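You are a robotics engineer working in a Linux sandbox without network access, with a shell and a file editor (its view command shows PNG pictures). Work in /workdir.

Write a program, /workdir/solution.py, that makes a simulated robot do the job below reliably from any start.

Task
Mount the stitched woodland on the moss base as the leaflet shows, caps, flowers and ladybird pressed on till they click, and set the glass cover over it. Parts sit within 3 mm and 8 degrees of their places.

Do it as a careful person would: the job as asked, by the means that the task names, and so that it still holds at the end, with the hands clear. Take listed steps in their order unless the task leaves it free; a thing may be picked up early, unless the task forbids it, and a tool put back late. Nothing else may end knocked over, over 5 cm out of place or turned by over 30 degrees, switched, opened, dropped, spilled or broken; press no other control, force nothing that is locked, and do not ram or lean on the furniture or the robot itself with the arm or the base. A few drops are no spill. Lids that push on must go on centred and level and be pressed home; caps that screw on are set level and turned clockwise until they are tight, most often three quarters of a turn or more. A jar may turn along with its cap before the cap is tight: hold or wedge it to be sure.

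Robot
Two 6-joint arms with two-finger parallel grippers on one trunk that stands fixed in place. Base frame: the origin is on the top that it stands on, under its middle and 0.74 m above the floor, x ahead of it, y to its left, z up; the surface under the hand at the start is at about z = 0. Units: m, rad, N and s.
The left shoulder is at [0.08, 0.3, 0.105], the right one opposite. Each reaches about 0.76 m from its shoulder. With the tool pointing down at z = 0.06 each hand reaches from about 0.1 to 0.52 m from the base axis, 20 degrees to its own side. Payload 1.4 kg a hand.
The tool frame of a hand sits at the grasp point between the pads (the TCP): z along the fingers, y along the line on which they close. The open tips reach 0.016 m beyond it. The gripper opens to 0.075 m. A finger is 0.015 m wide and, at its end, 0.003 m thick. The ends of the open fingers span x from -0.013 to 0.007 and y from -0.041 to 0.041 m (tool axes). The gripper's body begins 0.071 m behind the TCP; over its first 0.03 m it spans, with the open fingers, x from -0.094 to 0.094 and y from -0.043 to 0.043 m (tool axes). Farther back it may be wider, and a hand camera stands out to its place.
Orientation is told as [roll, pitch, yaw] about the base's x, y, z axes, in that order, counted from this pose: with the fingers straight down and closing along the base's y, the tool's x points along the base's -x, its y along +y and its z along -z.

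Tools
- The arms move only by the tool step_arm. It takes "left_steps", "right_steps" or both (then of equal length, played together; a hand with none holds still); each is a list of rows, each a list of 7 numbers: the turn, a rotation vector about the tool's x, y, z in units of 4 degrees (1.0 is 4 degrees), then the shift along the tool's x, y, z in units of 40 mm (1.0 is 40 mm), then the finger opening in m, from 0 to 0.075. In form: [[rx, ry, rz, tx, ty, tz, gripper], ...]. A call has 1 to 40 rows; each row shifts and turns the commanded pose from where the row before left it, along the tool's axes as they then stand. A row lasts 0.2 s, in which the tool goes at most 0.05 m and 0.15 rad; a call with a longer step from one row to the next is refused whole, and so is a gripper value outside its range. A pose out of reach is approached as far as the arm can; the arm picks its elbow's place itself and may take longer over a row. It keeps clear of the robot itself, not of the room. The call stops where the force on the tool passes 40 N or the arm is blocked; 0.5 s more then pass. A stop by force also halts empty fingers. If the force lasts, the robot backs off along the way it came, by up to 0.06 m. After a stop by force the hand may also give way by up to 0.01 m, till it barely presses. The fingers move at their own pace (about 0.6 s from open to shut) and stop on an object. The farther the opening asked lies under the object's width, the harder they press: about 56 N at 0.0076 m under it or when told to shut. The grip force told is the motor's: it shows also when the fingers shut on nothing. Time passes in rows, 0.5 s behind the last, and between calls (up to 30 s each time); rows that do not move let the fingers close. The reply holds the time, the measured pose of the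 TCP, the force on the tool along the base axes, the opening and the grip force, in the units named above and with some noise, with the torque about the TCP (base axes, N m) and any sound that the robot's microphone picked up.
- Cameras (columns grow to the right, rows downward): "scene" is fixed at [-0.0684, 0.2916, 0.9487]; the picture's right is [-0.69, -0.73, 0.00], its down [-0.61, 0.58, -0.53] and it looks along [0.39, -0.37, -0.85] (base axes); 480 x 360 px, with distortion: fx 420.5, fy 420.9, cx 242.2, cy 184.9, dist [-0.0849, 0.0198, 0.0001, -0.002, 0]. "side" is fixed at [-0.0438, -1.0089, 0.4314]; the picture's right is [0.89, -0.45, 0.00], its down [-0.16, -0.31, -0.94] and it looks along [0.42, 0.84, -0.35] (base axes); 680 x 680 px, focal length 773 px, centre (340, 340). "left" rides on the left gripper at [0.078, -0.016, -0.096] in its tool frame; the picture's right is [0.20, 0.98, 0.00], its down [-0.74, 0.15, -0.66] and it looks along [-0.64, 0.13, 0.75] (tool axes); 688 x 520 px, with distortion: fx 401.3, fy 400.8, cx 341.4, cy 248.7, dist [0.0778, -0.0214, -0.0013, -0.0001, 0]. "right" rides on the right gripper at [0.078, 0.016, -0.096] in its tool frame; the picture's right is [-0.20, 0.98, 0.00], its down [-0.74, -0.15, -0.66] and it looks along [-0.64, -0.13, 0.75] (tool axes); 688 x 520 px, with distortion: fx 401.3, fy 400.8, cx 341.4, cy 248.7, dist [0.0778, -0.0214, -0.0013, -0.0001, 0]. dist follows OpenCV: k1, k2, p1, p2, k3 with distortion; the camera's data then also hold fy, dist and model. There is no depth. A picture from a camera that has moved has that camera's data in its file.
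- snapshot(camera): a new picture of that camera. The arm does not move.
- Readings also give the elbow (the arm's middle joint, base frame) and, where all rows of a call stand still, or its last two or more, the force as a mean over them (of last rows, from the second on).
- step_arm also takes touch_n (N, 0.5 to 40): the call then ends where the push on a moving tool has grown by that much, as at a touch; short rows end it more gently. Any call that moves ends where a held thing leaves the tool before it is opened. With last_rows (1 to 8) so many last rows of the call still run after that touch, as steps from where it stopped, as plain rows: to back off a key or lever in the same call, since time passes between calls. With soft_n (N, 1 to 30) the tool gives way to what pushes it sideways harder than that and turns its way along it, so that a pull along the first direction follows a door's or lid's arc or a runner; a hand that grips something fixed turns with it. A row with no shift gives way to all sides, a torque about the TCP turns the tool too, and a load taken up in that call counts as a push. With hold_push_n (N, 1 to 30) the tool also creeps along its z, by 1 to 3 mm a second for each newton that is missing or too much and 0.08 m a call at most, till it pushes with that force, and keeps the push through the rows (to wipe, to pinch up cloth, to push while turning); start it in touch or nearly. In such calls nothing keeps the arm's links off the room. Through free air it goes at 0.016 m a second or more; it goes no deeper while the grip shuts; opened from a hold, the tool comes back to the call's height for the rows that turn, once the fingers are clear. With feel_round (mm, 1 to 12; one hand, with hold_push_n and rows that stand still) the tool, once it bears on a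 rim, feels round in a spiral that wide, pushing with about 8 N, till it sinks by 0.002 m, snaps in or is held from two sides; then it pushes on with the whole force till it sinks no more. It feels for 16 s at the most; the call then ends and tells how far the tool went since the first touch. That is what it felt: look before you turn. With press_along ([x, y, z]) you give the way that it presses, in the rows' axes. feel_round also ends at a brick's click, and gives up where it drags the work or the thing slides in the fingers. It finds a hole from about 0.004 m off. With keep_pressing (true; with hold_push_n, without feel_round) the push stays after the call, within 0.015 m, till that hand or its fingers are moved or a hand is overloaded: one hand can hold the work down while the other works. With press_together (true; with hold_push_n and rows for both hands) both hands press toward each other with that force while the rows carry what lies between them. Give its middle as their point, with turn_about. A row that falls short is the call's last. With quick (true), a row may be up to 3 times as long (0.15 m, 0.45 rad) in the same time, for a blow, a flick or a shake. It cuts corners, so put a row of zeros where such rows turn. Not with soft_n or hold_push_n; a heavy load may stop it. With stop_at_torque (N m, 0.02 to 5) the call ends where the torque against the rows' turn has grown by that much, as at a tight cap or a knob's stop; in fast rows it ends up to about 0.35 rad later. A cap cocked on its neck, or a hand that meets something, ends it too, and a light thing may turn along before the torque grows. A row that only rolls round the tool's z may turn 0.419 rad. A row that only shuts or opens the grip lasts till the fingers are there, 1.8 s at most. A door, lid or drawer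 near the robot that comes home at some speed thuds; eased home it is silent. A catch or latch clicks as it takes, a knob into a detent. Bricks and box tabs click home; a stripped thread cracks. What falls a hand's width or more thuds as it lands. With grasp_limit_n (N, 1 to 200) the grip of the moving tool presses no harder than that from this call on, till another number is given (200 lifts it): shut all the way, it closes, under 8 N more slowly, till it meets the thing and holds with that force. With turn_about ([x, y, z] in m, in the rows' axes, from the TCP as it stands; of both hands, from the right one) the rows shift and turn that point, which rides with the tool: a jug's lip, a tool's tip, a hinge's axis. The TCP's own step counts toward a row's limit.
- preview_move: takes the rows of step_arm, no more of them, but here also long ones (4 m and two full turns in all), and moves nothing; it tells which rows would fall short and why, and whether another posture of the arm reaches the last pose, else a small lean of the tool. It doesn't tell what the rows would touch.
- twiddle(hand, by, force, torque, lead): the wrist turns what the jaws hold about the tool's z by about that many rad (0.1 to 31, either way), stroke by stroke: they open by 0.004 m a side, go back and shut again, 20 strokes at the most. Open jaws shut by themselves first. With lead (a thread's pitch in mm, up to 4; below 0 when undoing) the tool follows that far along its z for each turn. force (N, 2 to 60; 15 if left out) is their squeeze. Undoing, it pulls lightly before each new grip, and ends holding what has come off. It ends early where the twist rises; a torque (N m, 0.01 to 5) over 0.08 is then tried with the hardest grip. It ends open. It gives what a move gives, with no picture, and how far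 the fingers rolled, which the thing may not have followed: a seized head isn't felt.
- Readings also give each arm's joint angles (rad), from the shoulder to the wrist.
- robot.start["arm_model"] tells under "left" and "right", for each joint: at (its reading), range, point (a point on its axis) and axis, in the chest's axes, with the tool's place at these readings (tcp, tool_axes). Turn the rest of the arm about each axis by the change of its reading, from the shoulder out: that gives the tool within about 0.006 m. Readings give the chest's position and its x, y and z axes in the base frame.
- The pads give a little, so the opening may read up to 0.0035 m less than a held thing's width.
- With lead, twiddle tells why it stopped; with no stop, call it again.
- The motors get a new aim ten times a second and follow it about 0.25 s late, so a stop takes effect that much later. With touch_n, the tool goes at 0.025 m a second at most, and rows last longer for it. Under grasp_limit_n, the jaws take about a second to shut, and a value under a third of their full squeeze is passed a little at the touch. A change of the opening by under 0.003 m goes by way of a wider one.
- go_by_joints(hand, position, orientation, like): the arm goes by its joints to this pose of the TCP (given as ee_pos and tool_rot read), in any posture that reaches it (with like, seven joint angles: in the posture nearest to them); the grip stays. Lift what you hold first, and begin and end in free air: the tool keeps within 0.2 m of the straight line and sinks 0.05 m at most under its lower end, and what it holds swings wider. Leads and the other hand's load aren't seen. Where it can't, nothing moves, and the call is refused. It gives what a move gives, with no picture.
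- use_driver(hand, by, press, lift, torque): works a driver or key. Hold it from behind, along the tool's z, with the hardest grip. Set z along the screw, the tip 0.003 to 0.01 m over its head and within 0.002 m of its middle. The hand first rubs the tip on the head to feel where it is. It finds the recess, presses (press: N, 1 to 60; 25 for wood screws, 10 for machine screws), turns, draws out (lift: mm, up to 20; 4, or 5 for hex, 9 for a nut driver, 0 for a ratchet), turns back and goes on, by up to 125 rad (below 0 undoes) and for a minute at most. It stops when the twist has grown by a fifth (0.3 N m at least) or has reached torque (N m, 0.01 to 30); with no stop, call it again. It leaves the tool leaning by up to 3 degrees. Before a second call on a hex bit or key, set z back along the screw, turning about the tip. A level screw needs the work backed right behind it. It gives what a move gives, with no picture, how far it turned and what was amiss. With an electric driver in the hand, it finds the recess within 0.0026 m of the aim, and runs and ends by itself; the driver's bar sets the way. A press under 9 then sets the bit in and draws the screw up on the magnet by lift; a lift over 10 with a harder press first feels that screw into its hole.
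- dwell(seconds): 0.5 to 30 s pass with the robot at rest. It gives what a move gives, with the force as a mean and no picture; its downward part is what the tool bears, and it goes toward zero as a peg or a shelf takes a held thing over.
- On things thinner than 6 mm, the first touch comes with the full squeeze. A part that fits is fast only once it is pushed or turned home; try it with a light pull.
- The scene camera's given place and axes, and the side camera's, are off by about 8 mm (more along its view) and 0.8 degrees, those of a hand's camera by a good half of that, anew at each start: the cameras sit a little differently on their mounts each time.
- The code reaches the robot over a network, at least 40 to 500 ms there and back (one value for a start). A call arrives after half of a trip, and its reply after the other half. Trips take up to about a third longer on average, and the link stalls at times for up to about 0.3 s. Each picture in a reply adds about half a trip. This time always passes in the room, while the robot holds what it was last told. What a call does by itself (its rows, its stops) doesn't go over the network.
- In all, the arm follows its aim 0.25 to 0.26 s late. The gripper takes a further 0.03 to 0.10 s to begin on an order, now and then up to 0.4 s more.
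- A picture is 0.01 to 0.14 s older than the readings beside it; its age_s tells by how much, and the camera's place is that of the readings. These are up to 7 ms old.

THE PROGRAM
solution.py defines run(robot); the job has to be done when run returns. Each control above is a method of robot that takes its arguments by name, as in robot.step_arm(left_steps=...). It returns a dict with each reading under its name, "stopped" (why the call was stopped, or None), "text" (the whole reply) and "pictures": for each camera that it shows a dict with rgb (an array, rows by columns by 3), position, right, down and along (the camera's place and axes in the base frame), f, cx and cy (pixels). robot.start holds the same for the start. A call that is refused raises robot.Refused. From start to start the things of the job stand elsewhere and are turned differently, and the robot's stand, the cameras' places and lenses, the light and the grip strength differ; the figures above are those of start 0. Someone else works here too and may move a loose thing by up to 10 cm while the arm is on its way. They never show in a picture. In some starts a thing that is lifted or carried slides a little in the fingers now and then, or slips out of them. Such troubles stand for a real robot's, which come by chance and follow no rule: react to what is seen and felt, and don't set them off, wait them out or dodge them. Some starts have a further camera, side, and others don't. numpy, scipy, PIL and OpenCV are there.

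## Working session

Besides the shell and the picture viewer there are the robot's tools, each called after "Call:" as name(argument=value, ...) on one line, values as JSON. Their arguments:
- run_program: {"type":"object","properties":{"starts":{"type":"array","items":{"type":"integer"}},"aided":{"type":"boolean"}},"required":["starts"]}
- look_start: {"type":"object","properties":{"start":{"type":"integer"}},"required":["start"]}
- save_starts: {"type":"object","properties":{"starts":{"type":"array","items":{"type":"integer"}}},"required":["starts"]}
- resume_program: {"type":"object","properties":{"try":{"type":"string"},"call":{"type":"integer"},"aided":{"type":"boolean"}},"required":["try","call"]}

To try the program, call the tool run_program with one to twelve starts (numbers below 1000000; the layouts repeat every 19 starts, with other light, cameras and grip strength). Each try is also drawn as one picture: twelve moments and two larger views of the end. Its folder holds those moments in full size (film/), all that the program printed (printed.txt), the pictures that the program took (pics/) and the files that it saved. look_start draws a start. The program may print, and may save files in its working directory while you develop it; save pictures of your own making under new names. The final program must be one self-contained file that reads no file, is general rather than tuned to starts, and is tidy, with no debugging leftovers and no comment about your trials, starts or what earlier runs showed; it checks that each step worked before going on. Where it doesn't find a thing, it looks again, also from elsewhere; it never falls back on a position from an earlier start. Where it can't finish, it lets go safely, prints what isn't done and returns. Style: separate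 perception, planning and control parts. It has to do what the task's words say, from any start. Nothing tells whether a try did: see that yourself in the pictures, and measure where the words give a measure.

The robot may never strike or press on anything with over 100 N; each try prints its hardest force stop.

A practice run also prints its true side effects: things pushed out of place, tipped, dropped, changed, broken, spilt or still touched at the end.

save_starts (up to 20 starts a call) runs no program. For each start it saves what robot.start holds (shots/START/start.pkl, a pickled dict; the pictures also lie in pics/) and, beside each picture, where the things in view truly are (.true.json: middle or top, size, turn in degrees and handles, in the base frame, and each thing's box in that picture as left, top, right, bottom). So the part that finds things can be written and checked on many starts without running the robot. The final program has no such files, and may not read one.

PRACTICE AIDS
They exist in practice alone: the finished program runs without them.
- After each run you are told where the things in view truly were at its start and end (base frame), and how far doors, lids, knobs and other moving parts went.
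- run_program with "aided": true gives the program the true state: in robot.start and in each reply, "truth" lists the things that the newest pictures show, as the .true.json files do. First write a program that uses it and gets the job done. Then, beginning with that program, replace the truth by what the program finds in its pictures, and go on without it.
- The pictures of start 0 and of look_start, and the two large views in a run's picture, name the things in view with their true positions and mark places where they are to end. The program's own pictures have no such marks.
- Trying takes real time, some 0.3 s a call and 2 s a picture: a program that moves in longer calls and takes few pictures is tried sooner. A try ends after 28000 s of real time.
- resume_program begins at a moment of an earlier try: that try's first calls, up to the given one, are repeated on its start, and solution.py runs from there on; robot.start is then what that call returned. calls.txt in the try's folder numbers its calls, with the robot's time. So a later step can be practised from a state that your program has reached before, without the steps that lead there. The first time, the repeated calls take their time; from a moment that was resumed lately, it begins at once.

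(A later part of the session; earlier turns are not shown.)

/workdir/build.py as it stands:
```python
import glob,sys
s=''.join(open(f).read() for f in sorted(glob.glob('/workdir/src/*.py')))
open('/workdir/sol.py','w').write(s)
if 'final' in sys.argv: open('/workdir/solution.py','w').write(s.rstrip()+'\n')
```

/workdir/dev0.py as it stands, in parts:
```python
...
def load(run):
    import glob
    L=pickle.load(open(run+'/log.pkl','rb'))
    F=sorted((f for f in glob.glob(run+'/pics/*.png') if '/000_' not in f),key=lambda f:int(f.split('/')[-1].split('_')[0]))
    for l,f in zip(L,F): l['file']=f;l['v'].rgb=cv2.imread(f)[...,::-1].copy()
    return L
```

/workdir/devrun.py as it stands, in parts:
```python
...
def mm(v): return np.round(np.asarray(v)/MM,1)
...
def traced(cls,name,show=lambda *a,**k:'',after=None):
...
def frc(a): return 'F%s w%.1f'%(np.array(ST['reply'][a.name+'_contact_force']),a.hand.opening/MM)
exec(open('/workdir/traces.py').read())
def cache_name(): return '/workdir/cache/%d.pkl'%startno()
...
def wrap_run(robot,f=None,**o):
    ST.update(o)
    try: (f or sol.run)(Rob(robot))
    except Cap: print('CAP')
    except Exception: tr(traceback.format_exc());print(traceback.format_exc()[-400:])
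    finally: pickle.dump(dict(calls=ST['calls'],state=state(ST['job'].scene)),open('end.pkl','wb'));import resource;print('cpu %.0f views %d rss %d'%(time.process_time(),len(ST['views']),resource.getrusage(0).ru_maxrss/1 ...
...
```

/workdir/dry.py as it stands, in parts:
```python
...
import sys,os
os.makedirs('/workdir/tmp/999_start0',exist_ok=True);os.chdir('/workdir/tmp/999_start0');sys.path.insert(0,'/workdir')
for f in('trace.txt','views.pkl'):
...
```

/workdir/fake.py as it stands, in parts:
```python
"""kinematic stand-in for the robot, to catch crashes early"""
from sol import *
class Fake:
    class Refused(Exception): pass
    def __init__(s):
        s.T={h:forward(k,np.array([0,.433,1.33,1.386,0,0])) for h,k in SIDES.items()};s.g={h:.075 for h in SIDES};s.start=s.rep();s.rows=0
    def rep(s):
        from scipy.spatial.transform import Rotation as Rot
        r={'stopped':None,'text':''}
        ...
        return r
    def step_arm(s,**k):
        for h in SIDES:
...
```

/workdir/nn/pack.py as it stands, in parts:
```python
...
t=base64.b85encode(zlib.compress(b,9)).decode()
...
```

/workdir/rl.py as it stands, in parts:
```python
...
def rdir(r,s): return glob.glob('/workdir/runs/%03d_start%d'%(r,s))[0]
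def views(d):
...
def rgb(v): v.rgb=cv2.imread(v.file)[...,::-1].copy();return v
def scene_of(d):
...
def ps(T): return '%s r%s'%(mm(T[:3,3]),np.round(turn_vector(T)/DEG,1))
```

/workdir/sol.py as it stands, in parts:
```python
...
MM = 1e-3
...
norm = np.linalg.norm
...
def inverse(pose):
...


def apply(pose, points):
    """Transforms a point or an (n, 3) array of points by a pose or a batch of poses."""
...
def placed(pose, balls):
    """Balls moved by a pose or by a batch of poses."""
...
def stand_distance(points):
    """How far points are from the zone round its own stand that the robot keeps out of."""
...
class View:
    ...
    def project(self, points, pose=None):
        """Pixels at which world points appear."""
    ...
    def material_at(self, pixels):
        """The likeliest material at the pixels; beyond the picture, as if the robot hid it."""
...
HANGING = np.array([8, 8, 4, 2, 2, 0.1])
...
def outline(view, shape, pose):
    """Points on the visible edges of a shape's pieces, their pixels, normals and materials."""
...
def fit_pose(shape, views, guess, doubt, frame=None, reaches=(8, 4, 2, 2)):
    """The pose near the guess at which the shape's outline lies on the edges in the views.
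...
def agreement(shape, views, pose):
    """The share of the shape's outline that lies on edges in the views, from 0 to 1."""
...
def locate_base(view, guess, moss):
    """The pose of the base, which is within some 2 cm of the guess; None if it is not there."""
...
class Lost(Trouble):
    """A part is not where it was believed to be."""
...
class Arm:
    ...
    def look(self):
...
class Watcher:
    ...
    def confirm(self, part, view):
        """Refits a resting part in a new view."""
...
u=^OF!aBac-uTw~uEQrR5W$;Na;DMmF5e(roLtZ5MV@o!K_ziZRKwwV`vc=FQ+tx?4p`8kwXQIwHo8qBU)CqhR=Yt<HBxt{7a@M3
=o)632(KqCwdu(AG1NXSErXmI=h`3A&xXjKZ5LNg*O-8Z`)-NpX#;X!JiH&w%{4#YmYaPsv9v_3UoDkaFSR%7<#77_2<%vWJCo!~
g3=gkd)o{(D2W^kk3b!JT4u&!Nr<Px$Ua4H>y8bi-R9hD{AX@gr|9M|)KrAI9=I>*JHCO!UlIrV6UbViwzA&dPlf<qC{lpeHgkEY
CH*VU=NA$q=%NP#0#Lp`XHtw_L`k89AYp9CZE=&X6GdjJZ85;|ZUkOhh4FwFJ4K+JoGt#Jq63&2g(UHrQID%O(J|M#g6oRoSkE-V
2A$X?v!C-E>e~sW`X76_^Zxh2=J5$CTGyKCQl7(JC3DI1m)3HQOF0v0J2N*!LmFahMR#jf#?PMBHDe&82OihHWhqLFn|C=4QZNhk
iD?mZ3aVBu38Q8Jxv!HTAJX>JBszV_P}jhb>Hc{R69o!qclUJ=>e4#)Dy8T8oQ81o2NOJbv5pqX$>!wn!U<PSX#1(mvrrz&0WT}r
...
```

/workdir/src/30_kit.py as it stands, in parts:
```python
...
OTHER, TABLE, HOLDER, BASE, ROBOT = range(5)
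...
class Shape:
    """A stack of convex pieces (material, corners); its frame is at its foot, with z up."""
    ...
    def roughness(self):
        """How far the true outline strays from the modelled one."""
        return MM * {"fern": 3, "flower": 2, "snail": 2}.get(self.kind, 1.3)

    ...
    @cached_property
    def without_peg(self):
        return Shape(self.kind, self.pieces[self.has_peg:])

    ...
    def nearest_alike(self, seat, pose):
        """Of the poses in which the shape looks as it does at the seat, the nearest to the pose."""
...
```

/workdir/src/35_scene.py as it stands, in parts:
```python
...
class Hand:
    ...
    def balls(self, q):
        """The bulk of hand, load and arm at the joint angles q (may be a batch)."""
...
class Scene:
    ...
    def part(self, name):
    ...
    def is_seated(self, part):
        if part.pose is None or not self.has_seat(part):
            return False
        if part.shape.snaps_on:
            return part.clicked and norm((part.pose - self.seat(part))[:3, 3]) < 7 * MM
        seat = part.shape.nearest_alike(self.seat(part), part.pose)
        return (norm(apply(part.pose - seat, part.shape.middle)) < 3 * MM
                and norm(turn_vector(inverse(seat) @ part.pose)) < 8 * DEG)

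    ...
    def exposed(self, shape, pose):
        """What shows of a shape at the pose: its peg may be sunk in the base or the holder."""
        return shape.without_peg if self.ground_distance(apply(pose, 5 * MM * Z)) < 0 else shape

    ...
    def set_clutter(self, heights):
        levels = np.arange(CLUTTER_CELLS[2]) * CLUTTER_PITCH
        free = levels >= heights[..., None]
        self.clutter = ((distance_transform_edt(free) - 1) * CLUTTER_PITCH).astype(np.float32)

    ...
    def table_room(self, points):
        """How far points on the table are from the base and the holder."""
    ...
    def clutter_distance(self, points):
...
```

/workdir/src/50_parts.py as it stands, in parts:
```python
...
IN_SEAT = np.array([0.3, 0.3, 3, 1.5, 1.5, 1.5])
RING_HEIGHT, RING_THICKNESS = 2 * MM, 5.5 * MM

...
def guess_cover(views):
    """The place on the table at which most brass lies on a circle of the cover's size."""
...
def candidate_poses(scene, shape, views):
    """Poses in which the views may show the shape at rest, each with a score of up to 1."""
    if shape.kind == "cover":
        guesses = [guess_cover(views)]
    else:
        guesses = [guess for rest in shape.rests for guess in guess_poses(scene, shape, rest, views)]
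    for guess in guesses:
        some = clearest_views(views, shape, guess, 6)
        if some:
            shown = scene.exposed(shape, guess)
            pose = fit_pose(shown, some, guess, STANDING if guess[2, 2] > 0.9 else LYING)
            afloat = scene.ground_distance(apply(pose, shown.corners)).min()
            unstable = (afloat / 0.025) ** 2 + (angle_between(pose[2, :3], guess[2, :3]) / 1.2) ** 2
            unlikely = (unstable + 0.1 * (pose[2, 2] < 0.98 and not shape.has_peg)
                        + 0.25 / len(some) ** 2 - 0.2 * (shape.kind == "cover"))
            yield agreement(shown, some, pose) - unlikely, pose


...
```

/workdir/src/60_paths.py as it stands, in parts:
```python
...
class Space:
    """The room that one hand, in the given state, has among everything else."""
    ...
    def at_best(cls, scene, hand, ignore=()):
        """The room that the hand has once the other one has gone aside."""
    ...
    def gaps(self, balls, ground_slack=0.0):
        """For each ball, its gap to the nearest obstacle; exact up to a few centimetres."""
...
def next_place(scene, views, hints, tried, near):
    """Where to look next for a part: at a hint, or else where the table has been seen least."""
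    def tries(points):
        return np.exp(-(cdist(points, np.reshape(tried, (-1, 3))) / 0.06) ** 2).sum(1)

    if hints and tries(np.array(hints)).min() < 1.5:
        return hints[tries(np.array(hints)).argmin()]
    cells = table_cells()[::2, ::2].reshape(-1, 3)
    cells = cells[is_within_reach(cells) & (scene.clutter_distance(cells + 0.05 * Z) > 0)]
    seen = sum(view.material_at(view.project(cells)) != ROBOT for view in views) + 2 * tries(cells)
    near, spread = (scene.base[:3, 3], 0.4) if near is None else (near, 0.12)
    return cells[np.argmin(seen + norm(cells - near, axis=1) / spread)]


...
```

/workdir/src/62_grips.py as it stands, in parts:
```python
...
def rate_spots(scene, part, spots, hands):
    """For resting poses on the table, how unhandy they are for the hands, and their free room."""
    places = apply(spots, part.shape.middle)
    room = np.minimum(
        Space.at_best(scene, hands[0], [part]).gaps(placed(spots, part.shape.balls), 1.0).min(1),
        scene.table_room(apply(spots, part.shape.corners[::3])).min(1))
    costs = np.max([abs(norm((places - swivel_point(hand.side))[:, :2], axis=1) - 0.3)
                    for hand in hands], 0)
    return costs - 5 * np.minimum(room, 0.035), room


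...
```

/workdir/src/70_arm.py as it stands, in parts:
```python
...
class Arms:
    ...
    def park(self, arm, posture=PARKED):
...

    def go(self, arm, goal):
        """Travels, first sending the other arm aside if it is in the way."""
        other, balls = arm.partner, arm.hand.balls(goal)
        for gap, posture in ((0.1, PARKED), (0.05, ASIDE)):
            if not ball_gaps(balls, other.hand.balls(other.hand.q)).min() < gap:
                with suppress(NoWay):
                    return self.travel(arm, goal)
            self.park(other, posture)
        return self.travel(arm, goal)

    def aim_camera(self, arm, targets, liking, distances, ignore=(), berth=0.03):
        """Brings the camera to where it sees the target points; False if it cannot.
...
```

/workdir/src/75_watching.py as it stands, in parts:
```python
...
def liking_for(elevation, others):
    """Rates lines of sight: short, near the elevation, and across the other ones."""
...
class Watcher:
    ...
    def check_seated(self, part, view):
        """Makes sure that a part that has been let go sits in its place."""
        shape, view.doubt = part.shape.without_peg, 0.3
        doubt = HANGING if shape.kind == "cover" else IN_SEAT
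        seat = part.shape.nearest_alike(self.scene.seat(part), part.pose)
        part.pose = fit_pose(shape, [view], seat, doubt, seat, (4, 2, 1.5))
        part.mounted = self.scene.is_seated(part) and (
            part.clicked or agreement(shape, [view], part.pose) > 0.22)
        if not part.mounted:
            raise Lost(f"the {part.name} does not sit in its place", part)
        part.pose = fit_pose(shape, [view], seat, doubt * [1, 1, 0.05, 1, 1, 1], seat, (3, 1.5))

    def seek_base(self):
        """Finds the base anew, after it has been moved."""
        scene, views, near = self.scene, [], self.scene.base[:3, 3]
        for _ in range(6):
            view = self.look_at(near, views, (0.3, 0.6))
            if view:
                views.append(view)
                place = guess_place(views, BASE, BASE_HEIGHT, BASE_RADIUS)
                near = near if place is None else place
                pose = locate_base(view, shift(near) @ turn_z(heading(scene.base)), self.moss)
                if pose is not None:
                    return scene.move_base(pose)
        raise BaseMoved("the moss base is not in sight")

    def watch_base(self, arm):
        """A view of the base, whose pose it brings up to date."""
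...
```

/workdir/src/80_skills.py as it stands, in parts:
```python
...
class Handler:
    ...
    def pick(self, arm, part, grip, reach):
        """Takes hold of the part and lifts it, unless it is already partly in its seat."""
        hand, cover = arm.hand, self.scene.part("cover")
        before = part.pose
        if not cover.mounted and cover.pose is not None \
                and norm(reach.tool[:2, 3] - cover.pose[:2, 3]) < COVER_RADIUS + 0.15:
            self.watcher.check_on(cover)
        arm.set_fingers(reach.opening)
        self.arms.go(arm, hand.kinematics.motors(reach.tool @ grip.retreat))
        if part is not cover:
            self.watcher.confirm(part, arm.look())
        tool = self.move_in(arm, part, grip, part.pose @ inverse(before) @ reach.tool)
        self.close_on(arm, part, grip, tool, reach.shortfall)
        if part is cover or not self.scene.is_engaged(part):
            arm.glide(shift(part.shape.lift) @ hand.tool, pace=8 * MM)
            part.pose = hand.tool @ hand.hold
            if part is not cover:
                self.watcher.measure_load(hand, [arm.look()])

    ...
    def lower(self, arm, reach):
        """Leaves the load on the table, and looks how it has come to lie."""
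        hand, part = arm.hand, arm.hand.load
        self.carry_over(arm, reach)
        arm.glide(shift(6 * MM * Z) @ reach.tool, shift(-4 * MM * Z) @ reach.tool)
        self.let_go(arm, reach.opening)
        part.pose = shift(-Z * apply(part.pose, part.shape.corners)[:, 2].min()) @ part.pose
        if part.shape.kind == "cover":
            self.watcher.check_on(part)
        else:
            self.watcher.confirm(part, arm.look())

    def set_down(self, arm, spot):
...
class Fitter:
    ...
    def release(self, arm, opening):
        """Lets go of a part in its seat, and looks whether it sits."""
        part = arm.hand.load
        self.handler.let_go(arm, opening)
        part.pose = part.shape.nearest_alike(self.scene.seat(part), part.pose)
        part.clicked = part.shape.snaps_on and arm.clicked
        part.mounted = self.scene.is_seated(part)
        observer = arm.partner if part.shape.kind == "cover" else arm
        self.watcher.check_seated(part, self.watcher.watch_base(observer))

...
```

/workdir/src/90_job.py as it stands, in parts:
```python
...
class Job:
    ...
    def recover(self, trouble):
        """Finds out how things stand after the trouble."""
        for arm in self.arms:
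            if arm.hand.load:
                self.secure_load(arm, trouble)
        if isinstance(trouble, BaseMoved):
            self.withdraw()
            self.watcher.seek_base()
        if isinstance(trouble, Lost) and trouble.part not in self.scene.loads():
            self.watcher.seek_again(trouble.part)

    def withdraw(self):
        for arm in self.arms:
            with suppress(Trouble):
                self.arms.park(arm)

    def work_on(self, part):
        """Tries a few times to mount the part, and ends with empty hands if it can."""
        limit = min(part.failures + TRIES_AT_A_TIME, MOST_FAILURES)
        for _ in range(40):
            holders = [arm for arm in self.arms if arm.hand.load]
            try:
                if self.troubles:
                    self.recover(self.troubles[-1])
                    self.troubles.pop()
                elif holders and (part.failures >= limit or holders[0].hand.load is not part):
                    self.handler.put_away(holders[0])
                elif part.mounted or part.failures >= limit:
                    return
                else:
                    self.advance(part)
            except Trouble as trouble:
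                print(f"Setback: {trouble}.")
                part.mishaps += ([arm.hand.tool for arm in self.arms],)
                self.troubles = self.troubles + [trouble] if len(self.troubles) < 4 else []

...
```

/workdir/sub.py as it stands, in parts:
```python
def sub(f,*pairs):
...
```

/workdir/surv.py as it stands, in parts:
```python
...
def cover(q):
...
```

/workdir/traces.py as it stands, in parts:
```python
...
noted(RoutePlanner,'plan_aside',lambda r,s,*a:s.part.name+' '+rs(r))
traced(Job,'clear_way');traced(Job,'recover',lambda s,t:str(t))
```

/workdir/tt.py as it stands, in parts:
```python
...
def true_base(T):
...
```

```bash
cd /workdir && cat > tmp/e.py <<'EOF'
import sys;sys.path.insert(0,'/workdir')
from sub import sub
sub('35_scene.py',('(distance_transform_edt(free) - 1)','(distance_transform_edt(free) - 0.5)'))
sub('62_grips.py',('''    places = apply(spots, part.shape.middle)
    room = np.minimum(''','''    costs = np.max''','''    places, balls = apply(spots, part.shape.middle), placed(spots, part.shape.balls)
    room = np.min([Space.at_best(scene, hands[0], [part]).gaps(balls, 1.0),
                   scene.table_room(balls[..., :3].reshape(-1, 3)).reshape(len(spots), -1)
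                   - balls[..., 3], stand_distance(balls[..., :3]) / 2 - balls[..., 3]], (0, 2))
'''))
sub('80_skills.py',('''        if part is not cover:
            self.watcher.confirm(part, arm.look())
''','''        self.watcher.confirm(part, arm.look())
'''))
sub('60_paths.py',('scene.clutter_distance(cells + 0.05 * Z) > 0','scene.clutter_distance(cells + 0.05 * Z) > 0.01'))
sub('/workdir/traces.py',("traced(Job,'clear_way')","traced(Handler,'slide',lambda s,p,u:(p.name,u.hand.name,mm(u.spot-p.pose)[:2,3]));traced(Job,'clear_way')"))
import pickle,glob,numpy as np
from dev0 import *
for f in glob.glob('/workdir/cache/*.pkl'):
    d=pickle.load(open(f,'rb'))
    if d['clutter'].min()<-.009: d['clutter']=(d['clutter'].astype('f4')+.005).astype('f2');pickle.dump(d,open(f,'wb'))
EOF
python3 tmp/e.py && python3 build.py && timeout 100 python3 t_push.py 2:short_fern 6:red_cap 16:red_cap 10:snail; timeout 470 python3 dry.py 2 11 18 12 2>&1 | tail -30; tail -2 nn/w6.log
```

```text
2:short_fern left open 26 from [ 0.474 -0.056  0.004] by [  9. -29.] tilt 32 cpu 2.2 -> inf None
2:short_fern left open 30 from [ 0.483 -0.086  0.004] by [ -2. -39.] tilt 38 cpu 2.0 -> 21.1 20/18/-125
6:red_cap none
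16:red_cap none
10:snail none
== layout 2
      ^^^^^^^^^^^^^
    val = self.func(instance)
  File "/workdir/sol.py", line 892, in segments
    return segment(np.minimum(self.rgb * self.balance, 255))
                              ~~~~~~~~~^~~~~~~~~~~~~~
TypeError: unsupported operand type(s) for *: 'int' and 'NoneType'

cpu 18 views 52 rss 154
sim 330 s, 122 calls, 52 pics, cpu 18, wall est 9 min
== layout 11
The woodland is mounted and covered.
cpu 43 views 117 rss 174
sim 756 s, 276 calls, 117 pics, cpu 25, wall est 19 min
== layout 18
The woodland is mounted and covered.
cpu 63 views 111 rss 180
sim 721 s, 264 calls, 111 pics, cpu 20, wall est 18 min
== layout 12
The woodland is mounted and covered.
cpu 84 views 124 rss 193
sim 814 s, 291 calls, 124 pics, cpu 20, wall est 21 min
500 97 0.2411
750 138 0.2378
```

```bash
cd /workdir && timeout 570 python3 dry.py 6 16 10 7 13 0 14 2>&1 | grep -v "^cpu\|^sim" | tail -30; tail -1 nn/w6.log
```

```text
== layout 6
The woodland is mounted and covered.
== layout 16
The woodland is mounted and covered.
== layout 10
The woodland is mounted and covered.
== layout 7
The woodland is mounted and covered.
== layout 13
The woodland is mounted and covered.
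== layout 0
The woodland is mounted and covered.
== layout 14
The woodland is mounted and covered.
1500 270 0.2481
```

```bash
cd /workdir && sleep 570; tail -1 nn/w6.log
```

```text
4250 824 0.2174
```

```bash
cd /workdir && for i in $(seq 57); do pgrep -f nn/train.py >/dev/null || break; sleep 10; done; tail -1 nn/w6.log
```

```text
7000 1393 0.1799
```

```bash
cd /workdir && cat > tmp/a.py <<'EOF'
import sys;sys.path.insert(0,'/workdir')
from rl import *
from tt import true_base
out=[]
for s in (0,2,6,9,10,11,13,18):
    L=views(rdir(17,s));l=[l for l in L if 'set_cover' in l['tag']][-1];v=rgb(l['v']);v.__dict__.pop('segments',None);S=scene_of(l['state']);c=S.part('cover');d=pickle.load(open(rdir(17,s)+'/cache.pkl','rb'))
    b=locate_base(v,S.base,d['moss']);S.base=S.base if b is None else b;v.doubt=.3
    seat=S.seat(c);p=fit_pose(c.shape,[v],seat,HANGING,seat,(4,2,1.5));t=[t for t in l['truth'] if t['name']=='glass cover'][0]
    print(s,b is not None,'%.2f'%agreement(c.shape,[v],p),ps(inverse(seat)@p),'true',mm(apply(inverse(true_base(l['truth'])),np.array(t['centre']))))
EOF
timeout 200 python3 tmp/a.py; python3 nn/pack.py nn/w6.pkl && python3 build.py && timeout 200 python3 tmp/a.py
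```

```text
0 True 0.00 [0. 0. 0.] r[0. 0. 0.] true [-2.  1. 75.]
2 True 0.10 [ 3.7 -5.   1. ] r[-0.4  0.1 -0. ] true [-2.  1. 75.]
6 True 0.00 [0. 0. 0.] r[0. 0. 0.] true [-1.  2. 75.]
9 True 0.00 [0. 0. 0.] r[0. 0. 0.] true [-2.1  0.8 75. ]
10 True 0.01 [-0.3  0.8  0. ] r[-0. -0. -0.] true [ 0.9 -2.  75. ]
11 True 0.00 [0. 0. 0.] r[0. 0. 0.] true [ 1.7 -1.5 75. ]
13 True 0.00 [0. 0. 0.] r[0. 0. 0.] true [ 1.  2. 75.]
18 True 0.01 [-1.1 -1.   0.3] r[-0.1 -0.1  0. ] true [ 0.3  2.  75. ]
144245
0 True 0.10 [-1.1  0.8 -0.7] r[-0.1 -0.4 -0. ] true [-2.  1. 75.]
2 True 0.24 [-1.9  1.1  0.8] r[-0.3  0.6 -0. ] true [-2.  1. 75.]
6 True 0.09 [-0.6  2.  -0.1] r[-0.1 -0.1 -0. ] true [-1.  2. 75.]
9 True 0.20 [-0.5  0.4 -0.4] r[ 0.1 -0.1  0. ] true [-2.1  0.8 75. ]
10 True 0.17 [ 2.4  0.1 -0.6] r[0.6 0.1 0. ] true [ 0.9 -2.  75. ]
11 True 0.18 [ 1.3 -0.7 -0.7] r[-0.5 -0.6 -0. ] true [ 1.7 -1.5 75. ]
13 True 0.25 [-0.1  2.1 -0.9] r[ 0.4  0.2 -0. ] true [ 1.  2. 75.]
18 True 0.17 [-0.1  1.8 -1.2] r[0.6 0.4 0. ] true [ 0.3  2.  75. ]
```

```bash
cd /workdir && cat >> tmp/a.py <<'EOF'
    im=v.rgb[...,::-1].copy();m=cv2.resize((v.labels==MATERIAL['brass']).astype('u1'),(688,520),interpolation=0)>0;im2=im.copy();im2[m]=(255,0,255)
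    for x in outline(v,c.shape,p)[1]: cv2.circle(im2,tuple(map(int,x)),1,(255,255,0),-1)
    out.append(cv2.resize(np.hstack([im,im2]),None,fx=.55,fy=.55,interpolation=cv2.INTER_AREA))
cv2.imwrite('v/a.png',np.vstack([np.hstack(out[:2]),np.hstack([out[2],out[4]])]))
EOF
timeout 200 python3 tmp/a.py >/dev/null
```

```text
(no output)
```

View /workdir/v/a.png

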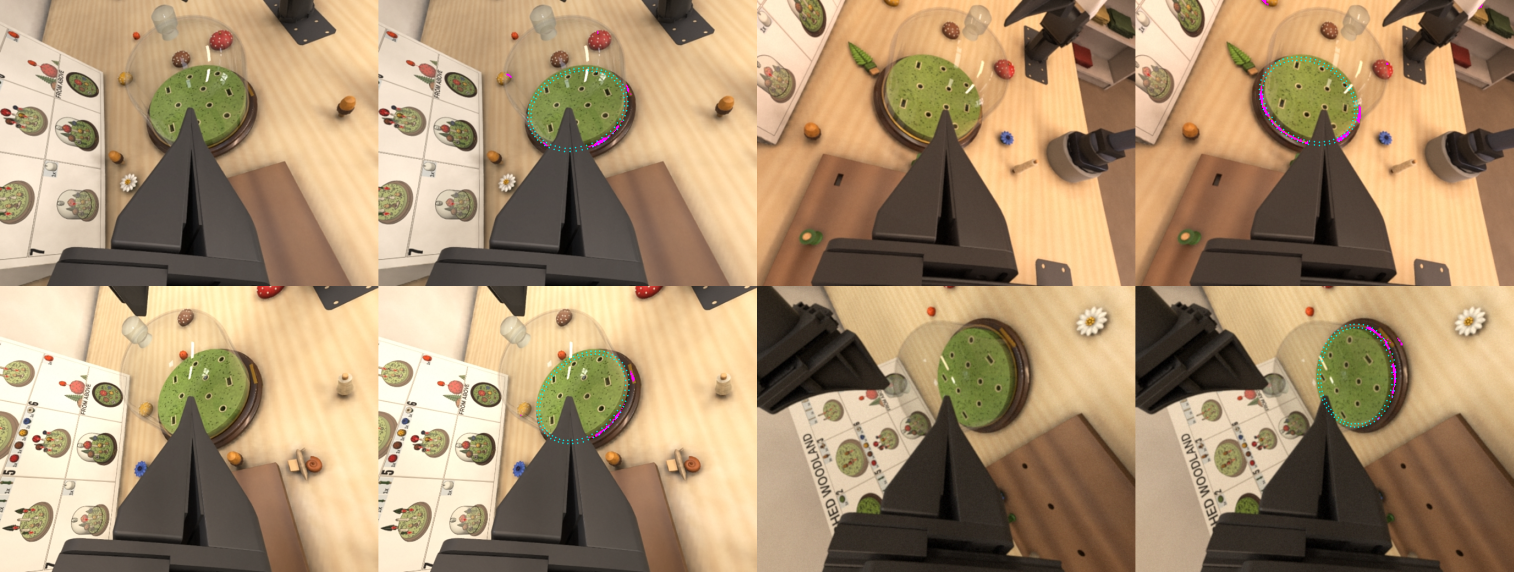

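```bash
cd /workdir && cat > tmp/e.py <<'EOF'
import sys;sys.path.insert(0,'/workdir')
from sub import sub
sub('30_kit.py',('''    def without_peg(self):
        return Shape(self.kind, self.pieces[self.has_peg:])''','''    def without_foot(self):
        """What shows of the shape when its peg is in a socket or its rim is round the moss."""
        if self.kind == "cover":
            return Shape("knob", self.pieces[1:])
        return Shape(self.kind, self.pieces[self.has_peg:])'''),
('{"fern": 3, "flower": 2, "snail": 2}','{"fern": 3, "knob": 3, "flower": 2, "snail": 2}'))
sub('35_scene.py',('shape.without_peg','shape.without_foot'),('its peg may be sunk','its foot may be sunk'),
('''        return (norm(apply(part.pose - seat, part.shape.middle)) < 3 * MM''','''        play = 2.5 * MM * (part.shape.kind == "cover")     # between its rim and the moss
        return (norm(apply(part.pose - seat, part.shape.middle)) < 3 * MM + play'''))
sub('50_parts.py',('''[guess_cover(views)]''','''[guess_cover(views), scene.seat(scene.part("cover"))]'''),
('''shown.corners)).min()
''','''shown.corners)).min() * (shown.kind != "knob")
'''),
('RING_HEIGHT, RING_T','ON_PLINTH = np.array([4, 4, 2, 0.1, 0.1, 0.1])\nRING_HEIGHT, RING_T'))
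sub('75_watching.py',('''        shape, view.doubt = part.shape.without_peg, 0.3''','''    def seek_base''','''        shape, view.doubt = part.shape.without_foot, 0.3
        doubt = ON_PLINTH if part.shape.kind == "cover" else IN_SEAT
        seat = part.shape.nearest_alike(self.scene.seat(part), part.pose)
        part.pose = fit_pose(shape, [view], seat, doubt, seat, (4, 2, 1.5))
        part.mounted = self.scene.is_seated(part) and (
            part.clicked or agreement(shape, [view], part.pose) > 0.22)
        if not part.mounted:
            raise Lost(f"the {part.name} does not sit in its place", part)
        part.pose = fit_pose(shape, [view], seat, doubt * [1, 1, 0.05, 1, 1, 1], seat, (3, 1.5))

    def check_cover(self, cover):
        """Makes sure, from two sides, that the cover's knob stands over the middle of the base."""
        lines, targets = [], apply(self.scene.seat(cover), [0 * Z, cover.shape.height * Z])
        for arm in self.arms:
            if self.arms.aim_camera(arm, targets, liking_for(0.8, lines), (0.3, 0.6),
                                    self.scene.parts):
                view = self.watch_base(arm)
                lines.append(view.eye - targets[0])
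                if view.material_at(view.project(targets[1] - 0.012 * Z)) != ROBOT:
                    self.check_seated(cover, view)

'''))
sub('80_skills.py',('''        observer = arm.partner if part.shape.kind == "cover" else arm
        self.watcher.check_seated(part, self.watcher.watch_base(observer))''','''        if part.shape.kind == "cover":
            self.arms.withdraw()
            self.watcher.check_cover(part)
        else:
            self.watcher.check_seated(part, self.watcher.watch_base(arm))'''))
sub('70_arm.py',('''    def go(self, arm, goal):''','''    def withdraw(self):
        for arm in self:
            with suppress(Trouble):
                self.park(arm)

    def go(self, arm, goal):'''))
sub('90_job.py',('''    def withdraw(self):''','    def work_on',''),('self.withdraw()','self.arms.withdraw()'))
EOF
python3 tmp/e.py && python3 build.py && grep -n without_peg src/*.py *.py | grep -v frozen | cut -c1-80; cat > tmp/a.py <<'EOF'
import sys;sys.path.insert(0,'/workdir')
from rl import *
from tt import true_base
for s in (0,2,6,9,10,11,13,18):
    L=views(rdir(17,s));l=[l for l in L if 'set_cover' in l['tag']][-1];d=pickle.load(open(rdir(17,s)+'/cache.pkl','rb'));k=[x is l for x in L].index(True)
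    t=[t for t in l['truth'] if t['name']=='glass cover'][0];print(s,'true',mm(apply(inverse(true_base(l['truth'])),np.array(t['centre'])))[:2],end=' ')
    for l in L[k:k+4]:
        v=rgb(l['v']);v.__dict__.pop('segments',None);S=scene_of(l['state']);c=S.part('cover')
        b=locate_base(v,S.base,d['moss']);S.base=S.base if b is None else b;v.doubt=.3;sh=c.shape.without_foot
        seat=S.seat(c)
        if v.material_at(v.project(apply(seat,.169*Z)))==ROBOT: print('hidden',end='; ');continue
        p=fit_pose(sh,[v],seat,ON_PLINTH,seat,(4,2,1.5))
        print(int(b is not None),'%.2f'%agreement(sh,[v],p),mm((inverse(seat)@p)[:3,3]),end='; ')
    print()
EOF
timeout 200 python3 tmp/a.py
```

```text
0 true [-2.  1.] 1 0.56 [-2.9  0.5 -0.7]; 1 0.50 [-0.1 -0.  -0.6]; hidden; hidden; 
2 true [-2.  1.] 1 0.36 [ 1.3 -0.2 -0.3]; 1 0.64 [-2.1  1.  -1.3]; hidden; hidden; 
6 true [-1.  2.] 1 0.62 [-2.2  0.2  0. ]; 1 0.38 [ 0.5  1.7 -0.2]; 1 0.06 [-1.3  1.8  1.1]; 1 0.19 [-0.3 -0.3 -0.3]; 
9 true [-2.1  0.8] 1 0.68 [-2.4  1.5 -1.2]; 1 0.60 [-1.8  0.4 -1.1]; hidden; 1 0.56 [-0.5  0.2 -0.1]; 
10 true [ 0.9 -2. ] 1 0.28 [1.1 0.4 0.4]; 1 0.65 [-0.1 -1.1 -1.3]; hidden; hidden; 
11 true [ 1.7 -1.5] 1 0.15 [2.6 0.9 1.2]; 1 0.32 [ 1.2 -0.2 -0.2]; 1 0.64 [-0.6 -1.6 -1.3]; hidden; 
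13 true [1. 2.] 1 0.15 [ 0.3  1.1 -0.2]; hidden; 1 0.08 [ 1.9  0.1 -1. ]; hidden; 
18 true [0.3 2. ] hidden; hidden; hidden; 1 0.68 [ 1.7  1.1 -1.1]; 
```

```bash
cd /workdir && cat > solution.py <<'EOF'
import sys;sys.path.insert(0,'/workdir')
from devrun import *
def run(robot): wrap_run(robot,cached=True,cap=75)
EOF
cp solution.py wrapper.py; rm -f STOP
```

```text
(no output)
```

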